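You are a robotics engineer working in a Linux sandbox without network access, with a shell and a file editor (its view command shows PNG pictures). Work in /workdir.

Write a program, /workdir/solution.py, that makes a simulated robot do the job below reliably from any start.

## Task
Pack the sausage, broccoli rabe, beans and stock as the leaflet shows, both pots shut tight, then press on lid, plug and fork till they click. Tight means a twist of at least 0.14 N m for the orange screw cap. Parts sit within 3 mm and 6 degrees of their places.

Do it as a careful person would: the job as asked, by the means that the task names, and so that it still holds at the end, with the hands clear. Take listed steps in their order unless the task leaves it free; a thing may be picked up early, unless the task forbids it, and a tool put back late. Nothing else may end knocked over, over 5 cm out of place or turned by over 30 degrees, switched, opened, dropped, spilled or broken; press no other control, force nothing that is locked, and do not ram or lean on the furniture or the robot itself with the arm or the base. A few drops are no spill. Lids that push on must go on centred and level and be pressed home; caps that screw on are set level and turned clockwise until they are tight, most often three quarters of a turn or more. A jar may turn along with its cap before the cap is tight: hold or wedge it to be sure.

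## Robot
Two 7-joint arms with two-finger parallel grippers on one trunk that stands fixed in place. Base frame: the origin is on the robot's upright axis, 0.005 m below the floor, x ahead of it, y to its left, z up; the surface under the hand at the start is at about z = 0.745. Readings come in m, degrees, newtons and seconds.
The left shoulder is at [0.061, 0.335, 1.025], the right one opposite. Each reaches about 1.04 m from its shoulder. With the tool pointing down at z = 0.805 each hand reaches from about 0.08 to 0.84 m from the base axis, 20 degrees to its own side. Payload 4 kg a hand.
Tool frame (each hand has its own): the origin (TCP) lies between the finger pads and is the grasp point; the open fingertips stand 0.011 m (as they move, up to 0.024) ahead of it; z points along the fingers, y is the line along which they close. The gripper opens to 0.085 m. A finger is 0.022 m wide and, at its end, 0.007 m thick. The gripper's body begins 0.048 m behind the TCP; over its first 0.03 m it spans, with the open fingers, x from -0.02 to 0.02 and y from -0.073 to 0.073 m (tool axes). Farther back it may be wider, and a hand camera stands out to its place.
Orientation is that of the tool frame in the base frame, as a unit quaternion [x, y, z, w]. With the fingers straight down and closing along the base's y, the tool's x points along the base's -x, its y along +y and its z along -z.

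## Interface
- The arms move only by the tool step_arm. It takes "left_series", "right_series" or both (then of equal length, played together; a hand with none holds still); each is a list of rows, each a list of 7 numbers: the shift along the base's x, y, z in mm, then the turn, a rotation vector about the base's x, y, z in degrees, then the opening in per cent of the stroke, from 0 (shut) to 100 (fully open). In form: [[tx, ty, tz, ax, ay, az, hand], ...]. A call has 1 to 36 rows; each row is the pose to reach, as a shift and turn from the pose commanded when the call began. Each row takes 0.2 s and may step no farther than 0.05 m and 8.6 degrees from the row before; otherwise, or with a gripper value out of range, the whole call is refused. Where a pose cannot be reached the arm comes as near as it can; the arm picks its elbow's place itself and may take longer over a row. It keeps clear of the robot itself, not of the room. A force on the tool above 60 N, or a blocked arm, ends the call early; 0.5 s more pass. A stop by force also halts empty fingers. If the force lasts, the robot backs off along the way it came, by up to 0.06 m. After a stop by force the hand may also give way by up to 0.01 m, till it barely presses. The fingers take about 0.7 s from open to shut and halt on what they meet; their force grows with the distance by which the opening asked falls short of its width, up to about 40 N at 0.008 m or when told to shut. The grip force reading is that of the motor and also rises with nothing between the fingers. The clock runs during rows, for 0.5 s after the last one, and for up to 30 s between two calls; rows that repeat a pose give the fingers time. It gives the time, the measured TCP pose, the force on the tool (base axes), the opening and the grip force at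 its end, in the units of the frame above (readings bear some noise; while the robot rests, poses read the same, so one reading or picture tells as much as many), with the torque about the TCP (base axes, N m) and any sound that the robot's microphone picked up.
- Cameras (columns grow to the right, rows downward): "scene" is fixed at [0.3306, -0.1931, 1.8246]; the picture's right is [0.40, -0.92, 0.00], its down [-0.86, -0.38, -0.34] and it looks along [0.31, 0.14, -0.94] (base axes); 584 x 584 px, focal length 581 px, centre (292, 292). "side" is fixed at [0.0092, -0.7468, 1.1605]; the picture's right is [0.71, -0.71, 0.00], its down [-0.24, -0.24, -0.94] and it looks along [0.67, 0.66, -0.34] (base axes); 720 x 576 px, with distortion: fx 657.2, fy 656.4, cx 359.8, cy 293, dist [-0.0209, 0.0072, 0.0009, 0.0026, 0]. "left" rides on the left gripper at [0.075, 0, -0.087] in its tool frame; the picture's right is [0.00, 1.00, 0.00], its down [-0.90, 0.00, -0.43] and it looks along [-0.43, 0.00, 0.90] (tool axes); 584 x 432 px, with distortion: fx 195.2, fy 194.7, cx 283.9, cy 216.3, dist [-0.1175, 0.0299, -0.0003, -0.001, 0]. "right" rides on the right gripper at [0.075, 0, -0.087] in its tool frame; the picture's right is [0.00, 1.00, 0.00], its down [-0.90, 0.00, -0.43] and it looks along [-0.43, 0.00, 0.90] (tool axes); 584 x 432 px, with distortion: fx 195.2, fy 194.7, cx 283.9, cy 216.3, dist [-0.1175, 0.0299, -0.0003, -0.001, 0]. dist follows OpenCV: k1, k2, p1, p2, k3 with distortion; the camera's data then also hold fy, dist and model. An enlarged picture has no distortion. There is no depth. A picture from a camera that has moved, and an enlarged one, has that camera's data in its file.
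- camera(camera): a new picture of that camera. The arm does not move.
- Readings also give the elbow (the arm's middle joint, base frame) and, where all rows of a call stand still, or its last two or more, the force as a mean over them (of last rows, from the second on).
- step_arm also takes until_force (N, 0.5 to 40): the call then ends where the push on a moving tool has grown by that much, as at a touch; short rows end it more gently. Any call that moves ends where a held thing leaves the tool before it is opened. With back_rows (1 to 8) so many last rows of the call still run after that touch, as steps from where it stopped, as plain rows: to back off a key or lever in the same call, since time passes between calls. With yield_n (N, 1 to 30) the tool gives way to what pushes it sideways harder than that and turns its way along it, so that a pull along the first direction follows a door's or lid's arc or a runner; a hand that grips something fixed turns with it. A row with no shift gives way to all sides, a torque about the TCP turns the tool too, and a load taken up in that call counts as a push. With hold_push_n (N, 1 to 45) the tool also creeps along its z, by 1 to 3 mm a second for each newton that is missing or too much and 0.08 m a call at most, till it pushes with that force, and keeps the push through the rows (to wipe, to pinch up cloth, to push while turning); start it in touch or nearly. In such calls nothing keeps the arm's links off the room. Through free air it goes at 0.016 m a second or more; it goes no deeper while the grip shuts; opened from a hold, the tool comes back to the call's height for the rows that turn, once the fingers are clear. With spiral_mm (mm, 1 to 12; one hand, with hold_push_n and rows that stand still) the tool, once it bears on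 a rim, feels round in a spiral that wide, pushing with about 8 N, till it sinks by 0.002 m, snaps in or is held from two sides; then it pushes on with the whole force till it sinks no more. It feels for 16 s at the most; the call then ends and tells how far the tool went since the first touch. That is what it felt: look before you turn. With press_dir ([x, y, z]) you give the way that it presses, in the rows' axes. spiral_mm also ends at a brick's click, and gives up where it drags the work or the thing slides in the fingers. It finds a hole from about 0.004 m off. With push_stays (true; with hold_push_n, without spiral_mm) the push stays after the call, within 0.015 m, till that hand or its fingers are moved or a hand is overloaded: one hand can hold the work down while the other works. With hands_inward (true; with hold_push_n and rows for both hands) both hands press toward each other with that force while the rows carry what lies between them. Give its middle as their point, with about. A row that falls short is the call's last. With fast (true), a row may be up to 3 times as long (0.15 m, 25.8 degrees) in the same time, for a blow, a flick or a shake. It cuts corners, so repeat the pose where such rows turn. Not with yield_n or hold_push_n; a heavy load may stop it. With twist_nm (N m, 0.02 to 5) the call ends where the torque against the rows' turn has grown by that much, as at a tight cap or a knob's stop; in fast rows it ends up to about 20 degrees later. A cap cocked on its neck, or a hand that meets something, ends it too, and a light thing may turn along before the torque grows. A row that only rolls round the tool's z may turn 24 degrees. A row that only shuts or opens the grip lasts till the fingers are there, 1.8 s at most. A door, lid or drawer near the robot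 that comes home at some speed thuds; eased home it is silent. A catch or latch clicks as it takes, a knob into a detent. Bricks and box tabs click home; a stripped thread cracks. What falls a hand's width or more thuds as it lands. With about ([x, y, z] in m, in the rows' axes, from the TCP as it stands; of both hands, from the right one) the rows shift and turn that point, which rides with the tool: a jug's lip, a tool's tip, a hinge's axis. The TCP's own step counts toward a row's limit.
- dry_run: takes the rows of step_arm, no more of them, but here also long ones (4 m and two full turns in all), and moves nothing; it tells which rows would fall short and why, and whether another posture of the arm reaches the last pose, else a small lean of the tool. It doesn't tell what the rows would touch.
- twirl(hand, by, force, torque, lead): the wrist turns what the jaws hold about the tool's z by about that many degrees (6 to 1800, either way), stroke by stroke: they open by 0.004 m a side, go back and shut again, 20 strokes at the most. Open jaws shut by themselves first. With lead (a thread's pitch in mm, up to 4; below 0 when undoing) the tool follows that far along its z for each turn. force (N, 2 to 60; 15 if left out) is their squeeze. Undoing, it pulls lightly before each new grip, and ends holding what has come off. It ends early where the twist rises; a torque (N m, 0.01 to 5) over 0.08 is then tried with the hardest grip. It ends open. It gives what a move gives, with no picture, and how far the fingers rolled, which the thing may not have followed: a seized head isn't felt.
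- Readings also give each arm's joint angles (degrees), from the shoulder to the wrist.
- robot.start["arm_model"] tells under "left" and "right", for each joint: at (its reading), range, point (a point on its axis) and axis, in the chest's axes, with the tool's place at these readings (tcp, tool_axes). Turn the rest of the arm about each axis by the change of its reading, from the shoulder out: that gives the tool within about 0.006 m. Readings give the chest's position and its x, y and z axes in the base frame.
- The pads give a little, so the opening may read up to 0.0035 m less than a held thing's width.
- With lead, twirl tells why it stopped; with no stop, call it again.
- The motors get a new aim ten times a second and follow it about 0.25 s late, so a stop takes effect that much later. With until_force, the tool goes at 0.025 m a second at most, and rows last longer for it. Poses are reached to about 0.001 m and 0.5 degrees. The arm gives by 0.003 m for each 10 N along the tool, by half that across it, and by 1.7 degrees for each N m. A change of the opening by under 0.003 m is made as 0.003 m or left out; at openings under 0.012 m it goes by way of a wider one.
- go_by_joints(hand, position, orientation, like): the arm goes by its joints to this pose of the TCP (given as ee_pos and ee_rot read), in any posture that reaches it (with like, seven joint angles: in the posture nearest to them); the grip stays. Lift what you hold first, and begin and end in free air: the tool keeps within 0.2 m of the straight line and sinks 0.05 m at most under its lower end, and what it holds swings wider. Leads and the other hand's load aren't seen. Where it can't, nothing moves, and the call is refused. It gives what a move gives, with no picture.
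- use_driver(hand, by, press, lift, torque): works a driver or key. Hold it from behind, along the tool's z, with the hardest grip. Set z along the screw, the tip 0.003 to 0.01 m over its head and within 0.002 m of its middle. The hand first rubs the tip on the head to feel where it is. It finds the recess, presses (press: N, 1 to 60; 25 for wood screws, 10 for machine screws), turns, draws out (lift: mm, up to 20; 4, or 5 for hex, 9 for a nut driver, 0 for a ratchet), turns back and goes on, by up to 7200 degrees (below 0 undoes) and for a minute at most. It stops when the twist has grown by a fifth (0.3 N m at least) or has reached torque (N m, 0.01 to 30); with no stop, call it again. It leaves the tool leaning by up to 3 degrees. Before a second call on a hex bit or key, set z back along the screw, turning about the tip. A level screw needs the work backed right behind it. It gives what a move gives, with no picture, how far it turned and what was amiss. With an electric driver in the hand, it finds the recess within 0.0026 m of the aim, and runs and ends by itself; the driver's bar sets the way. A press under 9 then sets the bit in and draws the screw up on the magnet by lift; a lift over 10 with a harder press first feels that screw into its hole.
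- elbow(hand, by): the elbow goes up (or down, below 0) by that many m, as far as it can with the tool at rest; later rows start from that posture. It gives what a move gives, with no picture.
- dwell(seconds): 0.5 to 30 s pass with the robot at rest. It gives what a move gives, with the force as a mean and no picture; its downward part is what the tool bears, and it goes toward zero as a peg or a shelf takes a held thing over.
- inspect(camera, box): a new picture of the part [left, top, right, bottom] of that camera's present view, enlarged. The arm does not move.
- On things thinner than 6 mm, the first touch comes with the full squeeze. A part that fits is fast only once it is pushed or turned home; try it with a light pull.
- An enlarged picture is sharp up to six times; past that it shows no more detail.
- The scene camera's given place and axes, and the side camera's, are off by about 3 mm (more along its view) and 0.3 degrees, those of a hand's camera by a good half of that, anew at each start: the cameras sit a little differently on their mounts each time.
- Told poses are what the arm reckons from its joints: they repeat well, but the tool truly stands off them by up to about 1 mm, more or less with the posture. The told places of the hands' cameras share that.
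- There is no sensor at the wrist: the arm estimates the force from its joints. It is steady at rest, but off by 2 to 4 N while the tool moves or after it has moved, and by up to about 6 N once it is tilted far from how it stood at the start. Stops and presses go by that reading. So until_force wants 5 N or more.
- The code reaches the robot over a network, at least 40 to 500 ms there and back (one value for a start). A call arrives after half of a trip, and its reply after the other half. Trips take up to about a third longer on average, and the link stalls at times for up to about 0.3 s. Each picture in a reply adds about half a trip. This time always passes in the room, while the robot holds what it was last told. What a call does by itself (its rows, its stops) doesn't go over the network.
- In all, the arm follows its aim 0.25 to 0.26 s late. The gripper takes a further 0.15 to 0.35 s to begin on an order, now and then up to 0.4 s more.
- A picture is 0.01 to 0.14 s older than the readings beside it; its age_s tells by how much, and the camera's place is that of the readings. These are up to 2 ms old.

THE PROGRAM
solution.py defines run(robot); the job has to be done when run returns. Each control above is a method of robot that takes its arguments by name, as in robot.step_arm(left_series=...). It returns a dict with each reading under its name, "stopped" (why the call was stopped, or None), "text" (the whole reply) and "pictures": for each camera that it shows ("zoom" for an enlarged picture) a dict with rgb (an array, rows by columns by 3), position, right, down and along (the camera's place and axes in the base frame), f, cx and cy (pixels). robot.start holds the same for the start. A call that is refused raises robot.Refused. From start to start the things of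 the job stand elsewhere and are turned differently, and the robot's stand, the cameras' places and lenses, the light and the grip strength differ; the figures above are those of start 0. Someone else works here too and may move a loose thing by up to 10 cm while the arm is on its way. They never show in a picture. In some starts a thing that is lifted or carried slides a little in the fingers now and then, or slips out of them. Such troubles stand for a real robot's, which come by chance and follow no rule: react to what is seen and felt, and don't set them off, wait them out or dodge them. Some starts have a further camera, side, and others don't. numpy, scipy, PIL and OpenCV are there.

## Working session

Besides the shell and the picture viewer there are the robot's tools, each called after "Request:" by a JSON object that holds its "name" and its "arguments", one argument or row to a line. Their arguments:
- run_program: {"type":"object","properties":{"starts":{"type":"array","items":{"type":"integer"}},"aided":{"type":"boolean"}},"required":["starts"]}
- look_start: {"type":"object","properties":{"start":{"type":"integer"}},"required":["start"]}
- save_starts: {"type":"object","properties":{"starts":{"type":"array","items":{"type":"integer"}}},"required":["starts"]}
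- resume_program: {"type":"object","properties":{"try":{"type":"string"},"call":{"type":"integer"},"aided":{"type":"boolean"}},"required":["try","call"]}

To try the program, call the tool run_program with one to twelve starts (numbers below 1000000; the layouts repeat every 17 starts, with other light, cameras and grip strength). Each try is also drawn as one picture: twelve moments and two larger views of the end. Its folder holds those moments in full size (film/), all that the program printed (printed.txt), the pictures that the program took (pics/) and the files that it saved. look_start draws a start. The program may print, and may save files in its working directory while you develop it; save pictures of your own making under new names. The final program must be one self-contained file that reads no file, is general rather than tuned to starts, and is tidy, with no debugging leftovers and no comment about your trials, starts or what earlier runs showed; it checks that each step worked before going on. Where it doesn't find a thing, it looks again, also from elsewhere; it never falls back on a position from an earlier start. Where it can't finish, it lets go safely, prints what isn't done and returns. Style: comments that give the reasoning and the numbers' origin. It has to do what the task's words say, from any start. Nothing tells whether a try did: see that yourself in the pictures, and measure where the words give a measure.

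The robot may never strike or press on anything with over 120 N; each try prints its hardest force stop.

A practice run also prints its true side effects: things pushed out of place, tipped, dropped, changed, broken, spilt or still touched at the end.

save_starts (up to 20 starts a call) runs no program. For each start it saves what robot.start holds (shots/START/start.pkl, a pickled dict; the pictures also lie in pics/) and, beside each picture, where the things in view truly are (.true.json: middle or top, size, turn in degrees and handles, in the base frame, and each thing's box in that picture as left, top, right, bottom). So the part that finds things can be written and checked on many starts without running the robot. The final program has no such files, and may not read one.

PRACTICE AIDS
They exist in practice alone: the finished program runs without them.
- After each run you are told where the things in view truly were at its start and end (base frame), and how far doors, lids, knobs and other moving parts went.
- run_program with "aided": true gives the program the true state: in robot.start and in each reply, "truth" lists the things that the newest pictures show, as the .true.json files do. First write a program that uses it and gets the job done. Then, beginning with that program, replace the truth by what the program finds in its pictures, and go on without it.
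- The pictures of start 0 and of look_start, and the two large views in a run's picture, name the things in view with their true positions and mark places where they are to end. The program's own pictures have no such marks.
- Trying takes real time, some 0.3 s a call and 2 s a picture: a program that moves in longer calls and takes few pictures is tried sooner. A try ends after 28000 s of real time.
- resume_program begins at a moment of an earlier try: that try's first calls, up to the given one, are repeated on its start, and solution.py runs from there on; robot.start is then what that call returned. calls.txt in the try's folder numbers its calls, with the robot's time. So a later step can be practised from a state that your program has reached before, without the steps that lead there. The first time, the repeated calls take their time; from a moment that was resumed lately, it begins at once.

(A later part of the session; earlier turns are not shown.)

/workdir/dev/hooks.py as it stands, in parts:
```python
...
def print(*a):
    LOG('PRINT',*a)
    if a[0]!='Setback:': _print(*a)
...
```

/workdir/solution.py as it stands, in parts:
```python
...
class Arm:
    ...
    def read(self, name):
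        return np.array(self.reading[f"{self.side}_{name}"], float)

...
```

Request:
{"name": "run_program", "arguments": {
  "starts": [375,376,377,378,379,380,381,382,383,384,385,386]
}}

```text
start 375: the program ran to its end; ended at 1417 s after 765 calls; force stops 0; side effects: none; picture: runs/058_start375/film.png
truly, at the start (base frame, m): supper box middle [0.746, 0.083, 0.767], turned -91.0 degrees; divider middle [0.537, 0.128, 0.767], turned -2.0 degrees; divider middle [0.577, 0.127, 0.767], turned -2.0 degrees; browned sausage middle [0.654, -0.27, 0.763], turned -96.0 degrees; broccoli rabe bundle middle [0.596, -0.172, 0.757], turned 77.0 degrees; browned sausage middle [0.564, -0.273, 0.751], turned -178.0 degrees; broccoli rabe bundle middle [0.72, -0.081, 0.758], turned -173.0 degrees; browned sausage middle [0.851, -0.291, 0.751], turned -107.0 degrees; broccoli rabe bundle middle [0.716, -0.158, 0.765], turned 133.0 degrees; white bean pot middle [0.502, -0.001, 0.757], turned -179.0 degrees; chicken stock pot middle [0.562, -0.085, 0.761], turned -176.0 degrees; green pot lid middle [0.557, -0.204, 0.746], turned 174.0 degrees; orange screw cap middle [0.5, -0.13, 0.746], turned -91.0 degrees; box lid middle [0.695, 0.334, 0.756], turned -2.0 degrees; vent plug middle [0.47, 0.277, 0.747], turned -117.0 degrees; travel fork middle [0.502, 0.394, 0.745], turned -87.0 degrees
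truly, at the end (base frame, m): supper box middle [0.745, 0.084, 0.767], turned -92.0 degrees; divider middle [0.743, 0.031, 0.766], turned 88.0 degrees; divider middle [0.744, 0.099, 0.766], turned 88.0 degrees; browned sausage middle [0.692, 0.155, 0.755], turned 88.0 degrees; broccoli rabe bundle middle [0.691, 0.066, 0.757], turned 38.0 degrees; browned sausage middle [0.746, 0.154, 0.755], turned 89.0 degrees; broccoli rabe bundle middle [0.799, 0.063, 0.757], turned 124.0 degrees; browned sausage middle [0.802, 0.151, 0.756], turned -92.0 degrees; broccoli rabe bundle middle [0.744, 0.066, 0.757], turned 174.0 degrees; white bean pot middle [0.782, -0.006, 0.761], turned 152.0 degrees; chicken stock pot middle [0.699, -0.005, 0.765], turned 86.0 degrees; green pot lid middle [0.782, -0.006, 0.776], turned -148.0 degrees; orange screw cap middle [0.699, -0.005, 0.784], turned 75.0 degrees; box lid middle [0.745, 0.084, 0.804], turned -92.0 degrees; vent plug middle [0.792, 0.152, 0.806], turned 75.0 degrees; travel fork middle [0.692, 0.075, 0.806], turned -92.0 degrees
Setback: something is in the way of the fingers at the sausage
Setback: the jaws missed the broccoli rabe
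Setback: the left arm was stopped: stopped in row 13 (left hand): the held thing left the tool; the commanded pose is now the measured one
Setback: the left arm was stopped: stopped in row 5 (left hand): the held thing left the tool; the commanded pose is now the measured one

start 376: the program ran to its end; ended at 818 s after 484 calls; force stops 0; side effects: none; picture: runs/058_start376/film.png
truly, at the start (base frame, m): supper box middle [0.558, 0.132, 0.773], turned -83.0 degrees; divider middle [0.369, 0.15, 0.773], turned 17.0 degrees; divider middle [0.407, 0.161, 0.773], turned 17.0 degrees; browned sausage middle [0.57, -0.097, 0.77], turned -71.0 degrees; broccoli rabe bundle middle [0.626, -0.215, 0.771], turned 145.0 degrees; browned sausage middle [0.651, -0.059, 0.77], turned 103.0 degrees; broccoli rabe bundle middle [0.407, -0.286, 0.759], turned 139.0 degrees; browned sausage middle [0.755, -0.106, 0.766], turned 31.0 degrees; broccoli rabe bundle middle [0.471, -0.078, 0.759], turned 6.0 degrees; white bean pot middle [0.343, -0.072, 0.763], turned 155.0 degrees; chicken stock pot middle [0.418, 0.008, 0.767], turned -87.0 degrees; green pot lid middle [0.406, -0.159, 0.753], turned -113.0 degrees; orange screw cap middle [0.433, -0.241, 0.753], turned -65.0 degrees; box lid middle [0.498, 0.385, 0.762], turned 14.0 degrees; vent plug middle [0.321, 0.323, 0.755], turned -130.0 degrees; travel fork middle [0.284, 0.416, 0.752], turned 116.0 degrees
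truly, at the end (base frame, m): supper box middle [0.559, 0.132, 0.773], turned -83.0 degrees; divider middle [0.566, 0.079, 0.772], turned 97.0 degrees; divider middle [0.557, 0.146, 0.772], turned 97.0 degrees; browned sausage middle [0.55, 0.2, 0.762], turned -83.0 degrees; broccoli rabe bundle middle [0.508, 0.107, 0.763], turned -176.0 degrees; browned sausage middle [0.496, 0.194, 0.762], turned 98.0 degrees; broccoli rabe bundle middle [0.616, 0.119, 0.763], turned -168.0 degrees; browned sausage middle [0.605, 0.209, 0.762], turned 97.0 degrees; broccoli rabe bundle middle [0.562, 0.111, 0.763], turned 11.0 degrees; white bean pot middle [0.609, 0.048, 0.767], turned 163.0 degrees; chicken stock pot middle [0.528, 0.038, 0.771], turned -165.0 degrees; green pot lid middle [0.609, 0.048, 0.783], turned -107.0 degrees; orange screw cap middle [0.528, 0.038, 0.79], turned -157.0 degrees; box lid middle [0.559, 0.132, 0.81], turned -83.0 degrees; vent plug middle [0.595, 0.207, 0.812], turned -123.0 degrees; travel fork middle [0.509, 0.115, 0.812], turned -83.0 degrees

start 377: the program ran to its end; ended at 1177 s after 669 calls; force stops 0; side effects: none; picture: runs/058_start377/film.png
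truly, at the start (base frame, m): supper box middle [0.607, 0.003, 0.762], turned -94.0 degrees; divider middle [0.419, 0.044, 0.762], turned -9.0 degrees; divider middle [0.459, 0.038, 0.762], turned -9.0 degrees; browned sausage middle [0.405, -0.342, 0.747], turned 127.0 degrees; broccoli rabe bundle middle [0.407, -0.199, 0.752], turned 54.0 degrees; browned sausage middle [0.545, -0.193, 0.759], turned 150.0 degrees; broccoli rabe bundle middle [0.708, -0.289, 0.748], turned -146.0 degrees; browned sausage middle [0.627, -0.255, 0.759], turned -90.0 degrees; broccoli rabe bundle middle [0.486, -0.291, 0.76], turned -90.0 degrees; white bean pot middle [0.35, -0.102, 0.752], turned 7.0 degrees; chicken stock pot middle [0.458, -0.1, 0.756], turned 158.0 degrees; green pot lid middle [0.361, -0.183, 0.742], turned -110.0 degrees; orange screw cap middle [0.391, -0.381, 0.742], turned -115.0 degrees; box lid middle [0.556, 0.281, 0.751], turned 89.0 degrees; vent plug middle [0.38, 0.38, 0.744], turned 131.0 degrees; travel fork middle [0.387, 0.281, 0.741], turned 80.0 degrees
truly, at the end (base frame, m): supper box middle [0.608, 0.004, 0.762], turned -94.0 degrees; divider middle [0.609, 0.019, 0.761], turned 86.0 degrees; divider middle [0.604, -0.049, 0.761], turned -94.0 degrees; browned sausage middle [0.667, 0.07, 0.751], turned -94.0 degrees; broccoli rabe bundle middle [0.66, -0.019, 0.752], turned 174.0 degrees; browned sausage middle [0.613, 0.073, 0.751], turned -94.0 degrees; broccoli rabe bundle middle [0.606, -0.015, 0.752], turned -108.0 degrees; browned sausage middle [0.559, 0.078, 0.751], turned -94.0 degrees; broccoli rabe bundle middle [0.553, -0.01, 0.752], turned -49.0 degrees; white bean pot middle [0.64, -0.088, 0.756], turned 28.0 degrees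; chicken stock pot middle [0.558, -0.083, 0.76], turned 51.0 degrees; green pot lid middle [0.64, -0.088, 0.772], turned -87.0 degrees; orange screw cap middle [0.558, -0.083, 0.779], turned 128.0 degrees; box lid middle [0.608, 0.004, 0.799], turned -94.0 degrees; vent plug middle [0.657, 0.071, 0.801], turned 97.0 degrees; travel fork middle [0.555, -0.003, 0.801], turned -94.0 degrees
Setback: the sausage has been moved
Setback: the right arm was stopped: stopped in row 11 (right hand): the held thing left the tool; the commanded pose is now the measured one
Setback: the right arm was stopped: stopped in row 8 (right hand): the held thing left the tool; the commanded pose is now the measured one

start 378: the program ran to its end; ended at 1134 s after 580 calls; force stops 0; side effects: none; picture: runs/058_start378/film.png
truly, at the start (base frame, m): supper box middle [0.741, 0.306, 0.767], turned 104.0 degrees; divider middle [0.503, 0.309, 0.767], turned 9.0 degrees; divider middle [0.543, 0.315, 0.767], turned 9.0 degrees; browned sausage middle [0.667, 0.076, 0.763], turned 162.0 degrees; broccoli rabe bundle middle [0.943, -0.013, 0.753], turned 117.0 degrees; browned sausage middle [0.54, 0.003, 0.751], turned 79.0 degrees; broccoli rabe bundle middle [0.877, -0.041, 0.765], turned 26.0 degrees; browned sausage middle [0.775, 0.163, 0.751], turned -161.0 degrees; broccoli rabe bundle middle [0.629, -0.017, 0.753], turned -84.0 degrees; white bean pot middle [0.62, 0.174, 0.757], turned 39.0 degrees; chicken stock pot middle [0.574, -0.132, 0.761], turned -92.0 degrees; green pot lid middle [0.65, -0.106, 0.746], turned 108.0 degrees; orange screw cap middle [0.539, 0.176, 0.746], turned 45.0 degrees; box lid middle [0.621, 0.592, 0.756],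 turned 105.0 degrees; vent plug middle [0.396, 0.573, 0.749], turned 136.0 degrees; travel fork middle [0.443, 0.505, 0.745], turned 15.0 degrees
truly, at the end (base frame, m): supper box middle [0.709, 0.33, 0.767], turned 104.0 degrees; divider middle [0.712, 0.316, 0.766], turned 104.0 degrees; divider middle [0.697, 0.382, 0.766], turned 104.0 degrees; browned sausage middle [0.727, 0.261, 0.755], turned 104.0 degrees; broccoli rabe bundle middle [0.758, 0.361, 0.757], turned 127.0 degrees; browned sausage middle [0.674, 0.249, 0.755], turned 104.0 degrees; broccoli rabe bundle middle [0.705, 0.347, 0.757], turned 43.0 degrees; browned sausage middle [0.78, 0.275, 0.755], turned 104.0 degrees; broccoli rabe bundle middle [0.653, 0.335, 0.757], turned -85.0 degrees; white bean pot middle [0.648, 0.406, 0.761], turned 10.0 degrees; chicken stock pot middle [0.727, 0.427, 0.765], turned -180.0 degrees; green pot lid middle [0.648, 0.406, 0.776], turned 105.0 degrees; orange screw cap middle [0.727, 0.427, 0.784], turned -148.0 degrees; box lid middle [0.709, 0.33, 0.804], turned 104.0 degrees; vent plug middle [0.683, 0.251, 0.806], turned 105.0 degrees; travel fork middle [0.757, 0.353, 0.805], turned 104.0 degrees
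Setback: the stock pot has been moved

start 379: the program ran to its end; ended at 905 s after 493 calls; force stops 0; side effects: none; picture: runs/058_start379/film.png
truly, at the start (base frame, m): supper box middle [0.711, 0.108, 0.771], turned -82.0 degrees; divider middle [0.536, 0.085, 0.771], turned -6.0 degrees; divider middle [0.576, 0.081, 0.771], turned -6.0 degrees; browned sausage middle [0.744, -0.26, 0.767], turned 141.0 degrees; broccoli rabe bundle middle [0.493, -0.12, 0.757], turned 142.0 degrees; browned sausage middle [0.912, -0.228, 0.761], turned 154.0 degrees; broccoli rabe bundle middle [0.566, -0.333, 0.757], turned -105.0 degrees; browned sausage middle [0.759, -0.122, 0.767], turned 111.0 degrees; broccoli rabe bundle middle [0.612, -0.173, 0.757], turned 100.0 degrees; white bean pot middle [0.455, 0.134, 0.761], turned -96.0 degrees; chicken stock pot middle [0.545, -0.257, 0.765], turned -2.0 degrees; green pot lid middle [0.608, -0.102, 0.75], turned -180.0 degrees; orange screw cap middle [0.645, -0.245, 0.75], turned 106.0 degrees; box lid middle [0.639, 0.396, 0.76], turned 180.0 degrees; vent plug middle [0.41, 0.387, 0.753], turned 59.0 degrees; travel fork middle [0.466, 0.351, 0.749], turned -87.0 degrees
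truly, at the end (base frame, m): supper box middle [0.713, 0.108, 0.771], turned -82.0 degrees; divider middle [0.72, 0.056, 0.77], turned 98.0 degrees; divider middle [0.71, 0.124, 0.77], turned 98.0 degrees; browned sausage middle [0.649, 0.17, 0.759], turned -82.0 degrees; broccoli rabe bundle middle [0.663, 0.082, 0.761], turned 150.0 degrees; browned sausage middle [0.756, 0.184, 0.759], turned 98.0 degrees; broccoli rabe bundle middle [0.715, 0.089, 0.761], turned -36.0 degrees; browned sausage middle [0.703, 0.178, 0.759], turned 98.0 degrees; broccoli rabe bundle middle [0.77, 0.096, 0.761], turned 112.0 degrees; white bean pot middle [0.765, 0.025, 0.765], turned -119.0 degrees; chicken stock pot middle [0.683, 0.014, 0.769], turned -61.0 degrees; green pot lid middle [0.765, 0.025, 0.78], turned 171.0 degrees; orange screw cap middle [0.683, 0.014, 0.788], turned -136.0 degrees; box lid middle [0.713, 0.108, 0.808], turned -82.0 degrees; vent plug middle [0.748, 0.184, 0.81], turned 34.0 degrees; travel fork middle [0.663, 0.091, 0.809], turned -82.0 degrees

start 380: the program ran to its end; ended at 832 s after 452 calls; force stops 0; side effects: none; picture: runs/058_start380/film.png
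truly, at the start (base frame, m): supper box middle [0.573, 0.218, 0.762], turned -70.0 degrees; divider middle [0.37, 0.197, 0.762], turned 15.0 degrees; divider middle [0.408, 0.207, 0.762], turned 15.0 degrees; browned sausage middle [0.518, -0.197, 0.746], turned 125.0 degrees; broccoli rabe bundle middle [0.488, -0.121, 0.748], turned 151.0 degrees; browned sausage middle [0.58, -0.108, 0.758], turned -118.0 degrees; broccoli rabe bundle middle [0.388, -0.079, 0.748], turned 11.0 degrees; browned sausage middle [0.766, -0.066, 0.746], turned -103.0 degrees; broccoli rabe bundle middle [0.615, -0.195, 0.76], turned 19.0 degrees; white bean pot middle [0.448, 0.076, 0.752], turned 174.0 degrees; chicken stock pot middle [0.386, 0.003, 0.756], turned -76.0 degrees; green pot lid middle [0.375, -0.161, 0.741], turned 60.0 degrees; orange screw cap middle [0.476, -0.22, 0.741], turned -78.0 degrees; box lid middle [0.45, 0.481, 0.751], turned 18.0 degrees; vent plug middle [0.286, 0.243, 0.744], turned 115.0 degrees; travel fork middle [0.272, 0.409, 0.74], turned 105.0 degrees
truly, at the end (base frame, m): supper box middle [0.574, 0.218, 0.762], turned -70.0 degrees; divider middle [0.593, 0.168, 0.761], turned 110.0 degrees; divider middle [0.569, 0.232, 0.761], turned 110.0 degrees; browned sausage middle [0.601, 0.302, 0.75], turned 109.0 degrees; broccoli rabe bundle middle [0.53, 0.182, 0.752], turned 170.0 degrees; browned sausage middle [0.551, 0.284, 0.75], turned -71.0 degrees; broccoli rabe bundle middle [0.581, 0.199, 0.752], turned 30.0 degrees; browned sausage middle [0.5, 0.266, 0.75], turned -70.0 degrees; broccoli rabe bundle middle [0.633, 0.217, 0.752], turned 42.0 degrees; white bean pot middle [0.642, 0.148, 0.756], turned 162.0 degrees; chicken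 stock pot middle [0.564, 0.119, 0.76], turned -161.0 degrees; green pot lid middle [0.642, 0.148, 0.771], turned 85.0 degrees; orange screw cap middle [0.564, 0.119, 0.779], turned 125.0 degrees; box lid middle [0.574, 0.218, 0.799], turned -71.0 degrees; vent plug middle [0.593, 0.299, 0.801], turned 120.0 degrees; travel fork middle [0.528, 0.191, 0.8], turned -71.0 degrees

start 381: the program ran to its end; ended at 800 s after 475 calls; force stops 0; side effects: none; picture: runs/058_start381/film.png
truly, at the start (base frame, m): supper box middle [0.664, 0.083, 0.762], turned -96.0 degrees; divider middle [0.471, 0.076, 0.762], turned 9.0 degrees; divider middle [0.511, 0.082, 0.762], turned 9.0 degrees; browned sausage middle [0.552, -0.162, 0.759], turned 79.0 degrees; broccoli rabe bundle middle [0.657, -0.23, 0.76], turned 72.0 degrees; browned sausage middle [0.64, -0.13, 0.759], turned -163.0 degrees; broccoli rabe bundle middle [0.367, -0.281, 0.748], turned 30.0 degrees; browned sausage middle [0.723, -0.223, 0.759], turned 82.0 degrees; broccoli rabe bundle middle [0.789, -0.261, 0.748], turned 177.0 degrees; white bean pot middle [0.472, -0.07, 0.752], turned 2.0 degrees; chicken stock pot middle [0.391, -0.157, 0.756], turned -109.0 degrees; green pot lid middle [0.472, -0.162, 0.742], turned -96.0 degrees; orange screw cap middle [0.393, -0.324, 0.742], turned -138.0 degrees; box lid middle [0.658, 0.323, 0.751], turned -6.0 degrees; vent plug middle [0.404, 0.013, 0.744], turned 159.0 degrees; travel fork middle [0.566, 0.466, 0.741], turned 1.0 degrees
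truly, at the end (base frame, m): supper box middle [0.664, 0.083, 0.762], turned -96.0 degrees; divider middle [0.659, 0.031, 0.761], turned 84.0 degrees; divider middle [0.666, 0.098, 0.761], turned 84.0 degrees; browned sausage middle [0.672, 0.152, 0.751], turned 84.0 degrees; broccoli rabe bundle middle [0.61, 0.07, 0.752], turned 95.0 degrees; browned sausage middle [0.619, 0.159, 0.751], turned -96.0 degrees; broccoli rabe bundle middle [0.663, 0.063, 0.752], turned 39.0 degrees; browned sausage middle [0.727, 0.147, 0.751], turned 84.0 degrees; broccoli rabe bundle middle [0.717, 0.059, 0.752], turned -146.0 degrees; white bean pot middle [0.694, -0.01, 0.756], turned 22.0 degrees; chicken stock pot middle [0.612, -0.002, 0.76], turned 170.0 degrees; green pot lid middle [0.694, -0.01, 0.772], turned -70.0 degrees; orange screw cap middle [0.612, -0.002, 0.779], turned 133.0 degrees; box lid middle [0.664, 0.083, 0.799], turned -96.0 degrees; vent plug middle [0.716, 0.148, 0.801], turned 179.0 degrees; travel fork middle [0.612, 0.078, 0.801], turned -96.0 degrees
Setback: the green lid has been moved

start 382: the program ran to its end; ended at 809 s after 496 calls; force stops 0; side effects: none; picture: runs/058_start382/film.png
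truly, at the start (base frame, m): supper box middle [0.6, -0.017, 0.764], turned -94.0 degrees; divider middle [0.416, 0.028, 0.764], turned 3.0 degrees; divider middle [0.456, 0.03, 0.764], turned 3.0 degrees; browned sausage middle [0.672, -0.262, 0.76], turned -96.0 degrees; broccoli rabe bundle middle [0.468, -0.26, 0.75], turned -99.0 degrees; browned sausage middle [0.598, -0.25, 0.76], turned -73.0 degrees; broccoli rabe bundle middle [0.753, -0.361, 0.75], turned -121.0 degrees; browned sausage middle [0.352, -0.261, 0.748], turned 70.0 degrees; broccoli rabe bundle middle [0.652, -0.356, 0.762], turned 22.0 degrees; white bean pot middle [0.434, -0.135, 0.754], turned -34.0 degrees; chicken stock pot middle [0.349, 0.041, 0.758], turned 7.0 degrees; green pot lid middle [0.439, -0.37, 0.743], turned -132.0 degrees; orange screw cap middle [0.349, -0.387, 0.743], turned 47.0 degrees; box lid middle [0.638, 0.294, 0.753], turned 8.0 degrees; vent plug middle [0.492, 0.142, 0.746], turned 5.0 degrees; travel fork middle [0.422, 0.275, 0.742], turned -94.0 degrees
truly, at the end (base frame, m): supper box middle [0.599, -0.017, 0.764], turned -94.0 degrees; divider middle [0.601, -0.002, 0.763], turned 86.0 degrees; divider middle [0.596, -0.069, 0.763], turned -94.0 degrees; browned sausage middle [0.658, 0.05, 0.752], turned -95.0 degrees; broccoli rabe bundle middle [0.599, -0.034, 0.754], turned -70.0 degrees; browned sausage middle [0.551, 0.058, 0.752], turned 85.0 degrees; broccoli rabe bundle middle [0.652, -0.039, 0.754], turned -81.0 degrees; browned sausage middle [0.604, 0.054, 0.752], turned 85.0 degrees; broccoli rabe bundle middle [0.546, -0.03, 0.754], turned 64.0 degrees; white bean pot middle [0.633, -0.108, 0.758], turned -16.0 degrees; chicken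 stock pot middle [0.55, -0.103, 0.762], turned -104.0 degrees; green pot lid middle [0.633, -0.108, 0.773], turned -75.0 degrees; orange screw cap middle [0.55, -0.103, 0.781], turned -36.0 degrees; box lid middle [0.599, -0.017, 0.801], turned -94.0 degrees; vent plug middle [0.649, 0.05, 0.803], turned 16.0 degrees; travel fork middle [0.547, -0.023, 0.802], turned -94.0 degrees
Setback: the broccoli rabe is not where it was seen

start 383: the program ran to its end; ended at 843 s after 487 calls; force stops 0; side effects: none; picture: runs/058_start383/film.png
truly, at the start (base frame, m): supper box middle [0.579, 0.136, 0.778], turned -85.0 degrees; divider middle [0.36, 0.184, 0.778], turned 1.0 degrees; divider middle [0.4, 0.184, 0.778], turned 1.0 degrees; browned sausage middle [0.499, -0.127, 0.774], turned -117.0 degrees; broccoli rabe bundle middle [0.371, -0.101, 0.764], turned 158.0 degrees; browned sausage middle [0.599, -0.264, 0.769], turned -91.0 degrees; broccoli rabe bundle middle [0.412, -0.258, 0.764], turned 111.0 degrees; browned sausage middle [0.746, -0.191, 0.762], turned 59.0 degrees; broccoli rabe bundle middle [0.677, -0.054, 0.776], turned -66.0 degrees; white bean pot middle [0.421, 0.041, 0.768], turned 4.0 degrees; chicken stock pot middle [0.323, 0.022, 0.772], turned -16.0 degrees; green pot lid middle [0.396, -0.144, 0.757], turned 146.0 degrees; orange screw cap middle [0.354, -0.048, 0.757], turned 139.0 degrees; box lid middle [0.542, 0.4, 0.767], turned 8.0 degrees; vent plug middle [0.313, 0.152, 0.76], turned 24.0 degrees; travel fork middle [0.338, 0.416, 0.756], turned -76.0 degrees
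truly, at the end (base frame, m): supper box middle [0.579, 0.134, 0.778], turned -85.0 degrees; divider middle [0.585, 0.081, 0.777], turned 95.0 degrees; divider middle [0.579, 0.149, 0.777], turned 95.0 degrees; browned sausage middle [0.573, 0.203, 0.766], turned -85.0 degrees; broccoli rabe bundle middle [0.581, 0.115, 0.768], turned 178.0 degrees; browned sausage middle [0.628, 0.209, 0.766], turned -85.0 degrees; broccoli rabe bundle middle [0.528, 0.111, 0.768], turned 148.0 degrees; browned sausage middle [0.518, 0.2, 0.766], turned 95.0 degrees; broccoli rabe bundle middle [0.636, 0.12, 0.768], turned -76.0 degrees; white bean pot middle [0.627, 0.05, 0.772], turned -16.0 degrees; chicken stock pot middle [0.545, 0.041, 0.776], turned -110.0 degrees; green pot lid middle [0.627, 0.05, 0.787], turned 154.0 degrees; orange screw cap middle [0.545, 0.041, 0.795], turned -42.0 degrees; box lid middle [0.579, 0.134, 0.815], turned -85.0 degrees; vent plug middle [0.618, 0.208, 0.817], turned 48.0 degrees; travel fork middle [0.528, 0.119, 0.816], turned -85.0 degrees

start 384: the program ran to its end; ended at 1195 s after 664 calls; force stops 0; side effects: none; picture: runs/058_start384/film.png
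truly, at the start (base frame, m): supper box middle [0.772, 0.005, 0.761], turned 86.0 degrees; divider middle [0.568, 0.111, 0.761], turned -23.0 degrees; divider middle [0.604, 0.096, 0.761], turned -23.0 degrees; browned sausage middle [0.477, -0.151, 0.746], turned -122.0 degrees; broccoli rabe bundle middle [0.618, -0.28, 0.759], turned 156.0 degrees; browned sausage middle [0.695, -0.229, 0.758], turned -105.0 degrees; broccoli rabe bundle middle [0.727, -0.331, 0.759], turned 43.0 degrees; browned sausage middle [0.788, -0.247, 0.758], turned 71.0 degrees; broccoli rabe bundle middle [0.746, -0.403, 0.752], turned 69.0 degrees; white bean pot middle [0.577, -0.063, 0.751], turned -153.0 degrees; chicken stock pot middle [0.458, -0.258, 0.755], turned 64.0 degrees; green pot lid middle [0.5, -0.018, 0.741], turned 68.0 degrees; orange screw cap middle [0.549, -0.233, 0.741], turned -102.0 degrees; box lid middle [0.87, 0.272, 0.75], turned -14.0 degrees; vent plug middle [0.495, 0.07, 0.743], turned -127.0 degrees; travel fork middle [0.663, 0.333, 0.74], turned 147.0 degrees
truly, at the end (base frame, m): supper box middle [0.753, -0.008, 0.761], turned 108.0 degrees; divider middle [0.758, -0.022, 0.76], turned -72.0 degrees; divider middle [0.737, 0.042, 0.76], turned -72.0 degrees; browned sausage middle [0.723, -0.091, 0.75], turned -72.0 degrees; broccoli rabe bundle middle [0.696, -0.006, 0.751], turned -141.0 degrees; browned sausage middle [0.776, -0.074, 0.75], turned -72.0 degrees; broccoli rabe bundle middle [0.748, 0.01, 0.751], turned 123.0 degrees; browned sausage middle [0.827, -0.057, 0.75], turned -72.0 degrees; broccoli rabe bundle middle [0.799, 0.025, 0.751], turned 48.0 degrees; white bean pot middle [0.688, 0.064, 0.755], turned -163.0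 degrees; chicken stock pot middle [0.765, 0.09, 0.759], turned -49.0 degrees; green pot lid middle [0.688, 0.064, 0.771], turned 72.0 degrees; orange screw cap middle [0.765, 0.09, 0.778], turned 51.0 degrees; box lid middle [0.753, -0.009, 0.8], turned 108.0 degrees; vent plug middle [0.732, -0.089, 0.801], turned -157.0 degrees; travel fork middle [0.799, 0.017, 0.801], turned 108.0 degrees
Setback: the left arm was stopped: stopped in row 7 (left hand): the held thing left the tool; the commanded pose is now the measured one

start 385: the program ran to its end; ended at 1123 s after 617 calls; force stops 0; side effects: none; picture: runs/058_start385/film.png
truly, at the start (base frame, m): supper box middle [0.677, 0.146, 0.776], turned -80.0 degrees; divider middle [0.479, 0.139, 0.776], turned -9.0 degrees; divider middle [0.518, 0.133, 0.776], turned -9.0 degrees; browned sausage middle [0.698, -0.083, 0.772], turned -96.0 degrees; broccoli rabe bundle middle [0.593, -0.247, 0.762], turned -152.0 degrees; browned sausage middle [0.556, -0.097, 0.76], turned -148.0 degrees; broccoli rabe bundle middle [0.677, -0.18, 0.774], turned -66.0 degrees; browned sausage middle [0.878, -0.149, 0.76], turned 74.0 degrees; broccoli rabe bundle middle [0.505, -0.256, 0.762], turned 100.0 degrees; white bean pot middle [0.512, -0.03, 0.766], turned 20.0 degrees; chicken stock pot middle [0.461, -0.121, 0.77], turned 124.0 degrees; green pot lid middle [0.547, -0.158, 0.755], turned -82.0 degrees; orange screw cap middle [0.554, -0.236, 0.755], turned -81.0 degrees; box lid middle [0.616, 0.438, 0.765], turned -70.0 degrees; vent plug middle [0.424, 0.078, 0.758], turned -34.0 degrees; travel fork middle [0.411, 0.437, 0.754], turned -84.0 degrees
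truly, at the end (base frame, m): supper box middle [0.677, 0.146, 0.776], turned -80.0 degrees; divider middle [0.687, 0.094, 0.775], turned 100.0 degrees; divider middle [0.675, 0.161, 0.775], turned 100.0 degrees; browned sausage middle [0.611, 0.205, 0.764], turned -79.0 degrees; broccoli rabe bundle middle [0.734, 0.138, 0.766], turned -155.0 degrees; browned sausage middle [0.664, 0.214, 0.764], turned 100.0 degrees; broccoli rabe bundle middle [0.629, 0.117, 0.766], turned -12.0 degrees; browned sausage middle [0.717, 0.223, 0.764], turned 101.0 degrees; broccoli rabe bundle middle [0.681, 0.127, 0.766], turned 67.0 degrees; white bean pot middle [0.733, 0.066, 0.77], turned 5.0 degrees; chicken stock pot middle [0.651, 0.05, 0.774], turned 43.0 degrees; green pot lid middle [0.733, 0.066, 0.785], turned -86.0 degrees; orange screw cap middle [0.651, 0.05, 0.793], turned 41.0 degrees; box lid middle [0.677, 0.146, 0.813], turned -79.0 degrees; vent plug middle [0.708, 0.223, 0.815], turned -11.0 degrees; travel fork middle [0.628, 0.127, 0.815], turned -79.0 degrees
Setback: the right arm was stopped: stopped in row 10 (right hand): the held thing left the tool; the commanded pose is now the measured one
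Setback: the left arm was stopped: stopped in row 19 (left hand): the held thing left the tool; the commanded pose is now the measured one

start 386: the program ran to its end; ended at 1030 s after 560 calls; force stops 0; side effects: none; picture: runs/058_start386/film.png
truly, at the start (base frame, m): supper box middle [0.614, 0.155, 0.772], turned -79.0 degrees; divider middle [0.419, 0.167, 0.772], turned 1.0 degrees; divider middle [0.459, 0.167, 0.772], turned 1.0 degrees; browned sausage middle [0.406, -0.189, 0.756], turned -85.0 degrees; broccoli rabe bundle middle [0.465, -0.255, 0.758], turned -178.0 degrees; browned sausage middle [0.732, -0.039, 0.756], turned -83.0 degrees; broccoli rabe bundle middle [0.652, -0.223, 0.77], turned 25.0 degrees; browned sausage middle [0.578, -0.016, 0.756], turned -167.0 degrees; broccoli rabe bundle middle [0.797, -0.185, 0.758], turned -125.0 degrees; white bean pot middle [0.465, -0.042, 0.762], turned 155.0 degrees; chicken stock pot middle [0.369, 0.03, 0.766], turned 81.0 degrees; green pot lid middle [0.447, -0.167, 0.751], turned -72.0 degrees; orange screw cap middle [0.385, -0.087, 0.751], turned 21.0 degrees; box lid middle [0.552, 0.442, 0.761], turned -2.0 degrees; vent plug middle [0.347, 0.214, 0.754], turned 151.0 degrees; travel fork middle [0.358, 0.445, 0.75], turned -80.0 degrees
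truly, at the end (base frame, m): supper box middle [0.614, 0.155, 0.772], turned -79.0 degrees; divider middle [0.624, 0.103, 0.771], turned 101.0 degrees; divider middle [0.611, 0.17, 0.771], turned 101.0 degrees; browned sausage middle [0.602, 0.223, 0.76], turned -80.0 degrees; broccoli rabe bundle middle [0.564, 0.127, 0.762], turned -137.0 degrees; browned sausage middle [0.656, 0.233, 0.76], turned -79.0 degrees; broccoli rabe bundle middle [0.618, 0.138, 0.762], turned 82.0 degrees; browned sausage middle [0.547, 0.214, 0.76], turned 101.0 degrees; broccoli rabe bundle middle [0.67, 0.146, 0.762], turned -68.0 degrees; white bean pot middle [0.671, 0.075, 0.766], turned 151.0 degrees; chicken stock pot middle [0.589, 0.06, 0.77], turned 2.0 degrees; green pot lid middle [0.671, 0.075, 0.781], turned -74.0 degrees; orange screw cap middle [0.589, 0.06, 0.789], turned 20.0 degrees; box lid middle [0.614, 0.155, 0.809], turned -79.0 degrees; vent plug middle [0.645, 0.232, 0.811], turned 172.0 degrees; travel fork middle [0.565, 0.135, 0.81], turned -79.0 degrees
Setback: something is in the way of the fingers at the sausage
Setback: the orange cap does not sit in the fingers
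```

```bash
cd /workdir && cat > tmp/e058.txt <<'P'
375:745 84 767 -92;743 31 766 88;744 99 766 88;692 155 755 88;691 66 757 0;746 154 755 89;799 63 757 0;802 151 756 -92;744 66 757 0;782 -6 761 0;699 -5 765 0;782 -6 776 0;699 -5 784 0;745 84 804 -92;792 152 806 0;692 75 806 -92
376:559 132 773 -83;566 79 772 97;557 146 772 97;550 200 762 -83;508 107 763 0;496 194 762 98;616 119 763 0;605 209 762 97;562 111 763 0;609 48 767 0;528 38 771 0;609 48 783 0;528 38 790 0;559 132 810 -83;595 207 812 0;509 115 812 -83
377:608 4 762 -94;609 19 761 86;604 -49 761 -94;667 70 751 -94;660 -19 752 0;613 73 751 -94;606 -15 752 0;559 78 751 -94;553 -10 752 0;640 -88 756 0;558 -83 760 0;640 -88 772 0;558 -83 779 0;608 4 799 -94;657 71 801 0;555 -3 801 -94
378:709 330 767 104;712 316 766 104;697 382 766 104;727 261 755 104;758 361 757 0;674 249 755 104;705 347 757 0;780 275 755 104;653 335 757 0;648 406 761 0;727 427 765 0;648 406 776 0;727 427 784 0;709 330 804 104;683 251 806 0;757 353 805 104
379:713 108 771 -82;720 56 770 98;710 124 770 98;649 170 759 -82;663 82 761 0;756 184 759 98;715 89 761 0;703 178 759 98;770 96 761 0;765 25 765 0;683 14 769 0;765 25 780 0;683 14 788 0;713 108 808 -82;748 184 810 0;663 91 809 -82
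380:574 218 762 -70;593 168 761 110;569 232 761 110;601 302 750 109;530 182 752 0;551 284 750 -71;581 199 752 0;500 266 750 -70;633 217 752 0;642 148 756 0;564 119 760 0;642 148 771 0;564 119 779 0;574 218 799 -71;593 299 801 0;528 191 800 -71
381:664 83 762 -96;659 31 761 84;666 98 761 84;672 152 751 84;610 70 752 0;619 159 751 -96;663 63 752 0;727 147 751 84;717 59 752 0;694 -10 756 0;612 -2 760 0;694 -10 772 0;612 -2 779 0;664 83 799 -96;716 148 801 0;612 78 801 -96
382:599 -17 764 -94;601 -2 763 86;596 -69 763 -94;658 50 752 -95;599 -34 754 0;551 58 752 85;652 -39 754 0;604 54 752 85;546 -30 754 0;633 -108 758 0;550 -103 762 0;633 -108 773 0;550 -103 781 0;599 -17 801 -94;649 50 803 0;547 -23 802 -94
383:579 134 778 -85;585 81 777 95;579 149 777 95;573 203 766 -85;581 115 768 0;628 209 766 -85;528 111 768 0;518 200 766 95;636 120 768 0;627 50 772 0;545 41 776 0;627 50 787 0;545 41 795 0;579 134 815 -85;618 208 817 0;528 119 816 -85
384:753 -8 761 108;758 -22 760 -72;737 42 760 -72;723 -91 750 -72;696 -6 751 0;776 -74 750 -72;748 10 751 0;827 -57 750 -72;799 25 751 0;688 64 755 0;765 90 759 0;688 64 771 0;765 90 778 0;753 -9 800 108;732 -89 801 0;799 17 801 108
385:677 146 776 -80;687 94 775 100;675 161 775 100;611 205 764 -79;734 138 766 0;664 214 764 100;629 117 766 0;717 223 764 101;681 127 766 0;733 66 770 0;651 50 774 0;733 66 785 0;651 50 793 0;677 146 813 -79;708 223 815 0;628 127 815 -79
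386:614 155 772 -79;624 103 771 101;611 170 771 101;602 223 760 -80;564 127 762 0;656 233 760 -79;618 138 762 0;547 214 760 101;670 146 762 0;671 75 766 0;589 60 770 0;671 75 781 0;589 60 789 0;614 155 809 -79;645 232 811 0;565 135 810 -79
P
python dev/judge.py < tmp/e058.txt; cmp solution.py runs/058_start386/solution.py && echo same; python - <<'P'
import cv2,glob,numpy as np
ims=[]
for s in range(375,387):
    f=sorted(glob.glob(f'/workdir/runs/058_start{s}/film/11_*.png'))[0];im=cv2.resize(cv2.imread(f),(390,390));cv2.putText(im,str(s),(5,20),0,.7,(0,255,255),2);ims.append(im)
cv2.imwrite('/tmp/s.png',np.vstack([np.hstack(ims[i:i+4]) for i in(0,4,8)]))
P
```

```text
375 places 15 xy 2.0 (stock) z 0.6 (green) yaw 1.0 (sau) | over 2: []
376 places 15 xy 2.5 (bun) z 0.5 (sau) yaw 1.0 (sau) | over 2: [('bun', 2.5)]
377 places 15 xy 2.1 (stock) z 0.5 (sau) yaw 0.0 (stock) | over 2: [('stock', 2.1), ('cap', 2.1)]
378 places 15 xy 1.6 (bun) z 1.0 (fork) yaw 0.0 (stock) | over 2: []
379 places 15 xy 1.6 (div) z 1.0 (fork) yaw 0.0 (stock) | over 2: []
380 places 15 xy 2.4 (bun) z 1.0 (fork) yaw 1.0 (sau) | over 2: [('bun', 2.4)]
381 places 15 xy 1.8 (sau) z 0.5 (sau) yaw 0.0 (stock) | over 2: []
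382 places 15 xy 2.9 (bun) z 1.0 (fork) yaw 1.0 (sau) | over 2: [('bun', 2.2), ('bun', 2.9)]
383 places 15 xy 1.7 (sau) z 1.0 (fork) yaw 0.0 (stock) | over 2: []
384 places 15 xy 1.7 (bun) z 1.8 (lid) yaw 0.0 (stock) | over 2: []
385 places 15 xy 1.8 (bun) z 0.6 (green) yaw 1.0 (sau) | over 2: []
386 places 15 xy 2.4 (sau) z 1.0 (fork) yaw 1.0 (sau) | over 2: [('sau', 2.4)]
same
```

View /tmp/s.png

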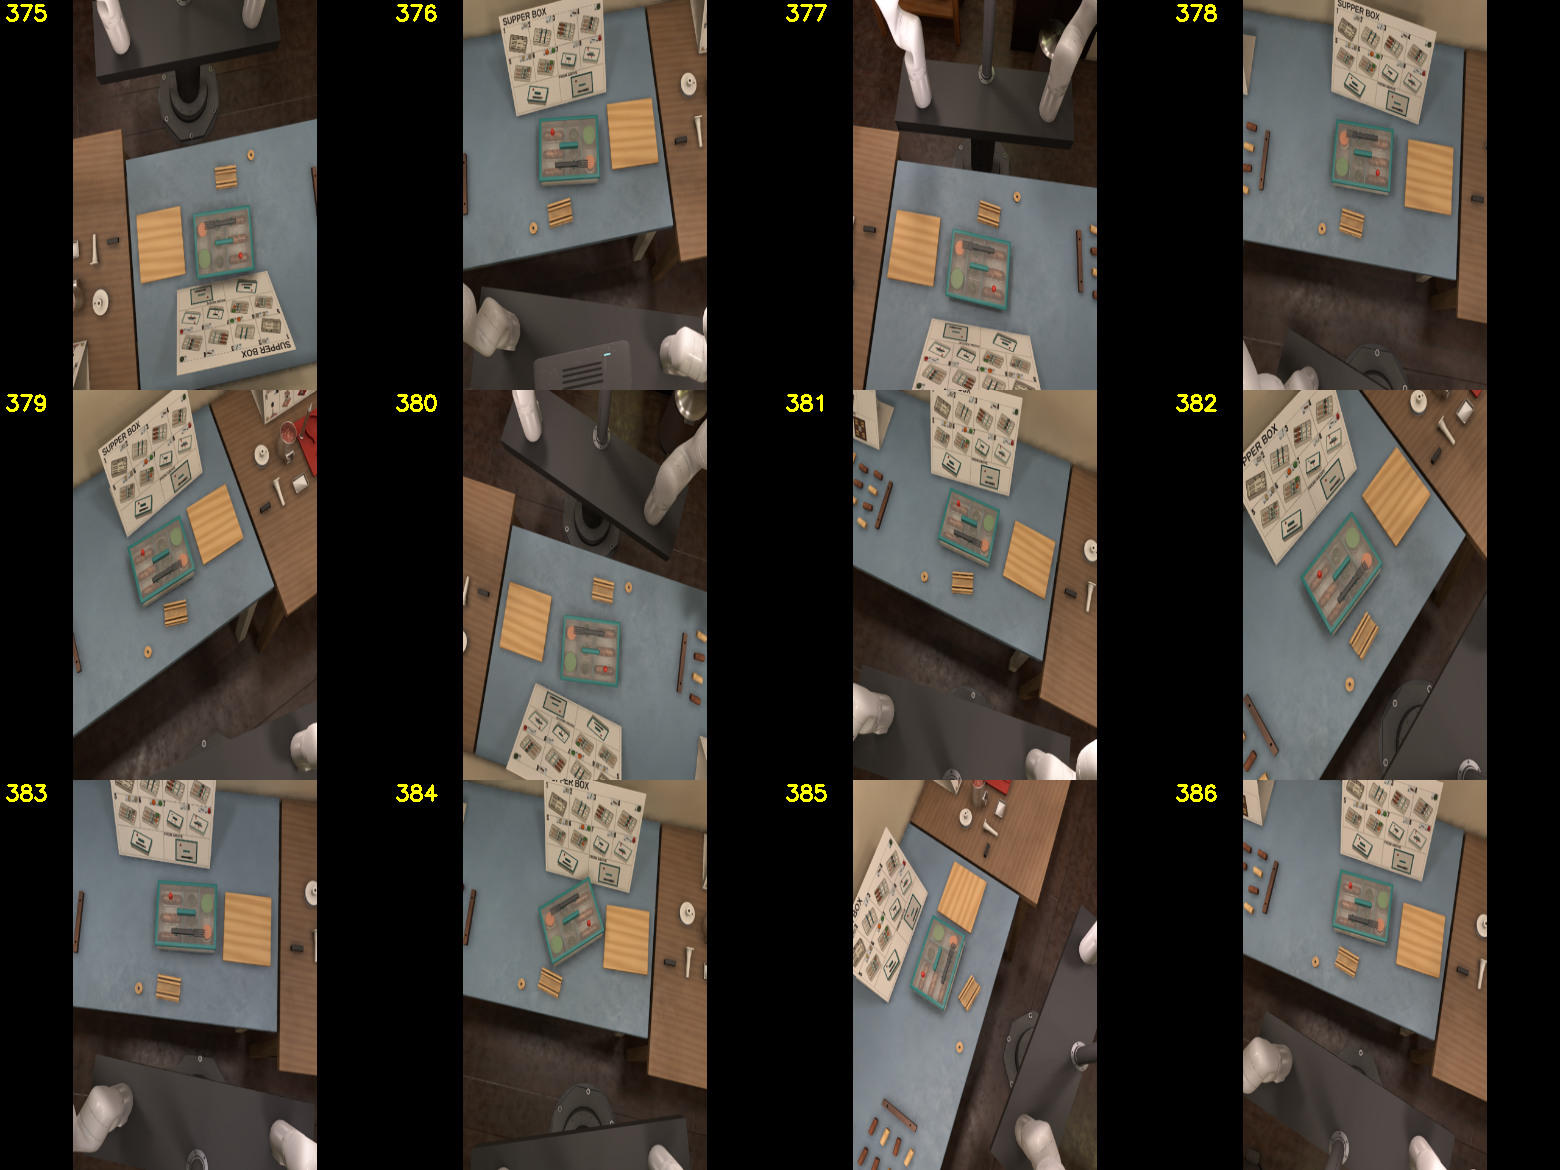

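```bash
cd /workdir && wc -l solution.py && python3 -c "import ast;ast.parse(open('solution.py').read());print('parses')" && grep -n "open(\|imwrite\|\.save(\|pickle\|truth" solution.py | head
```

```text
2519 solution.py
parses
```

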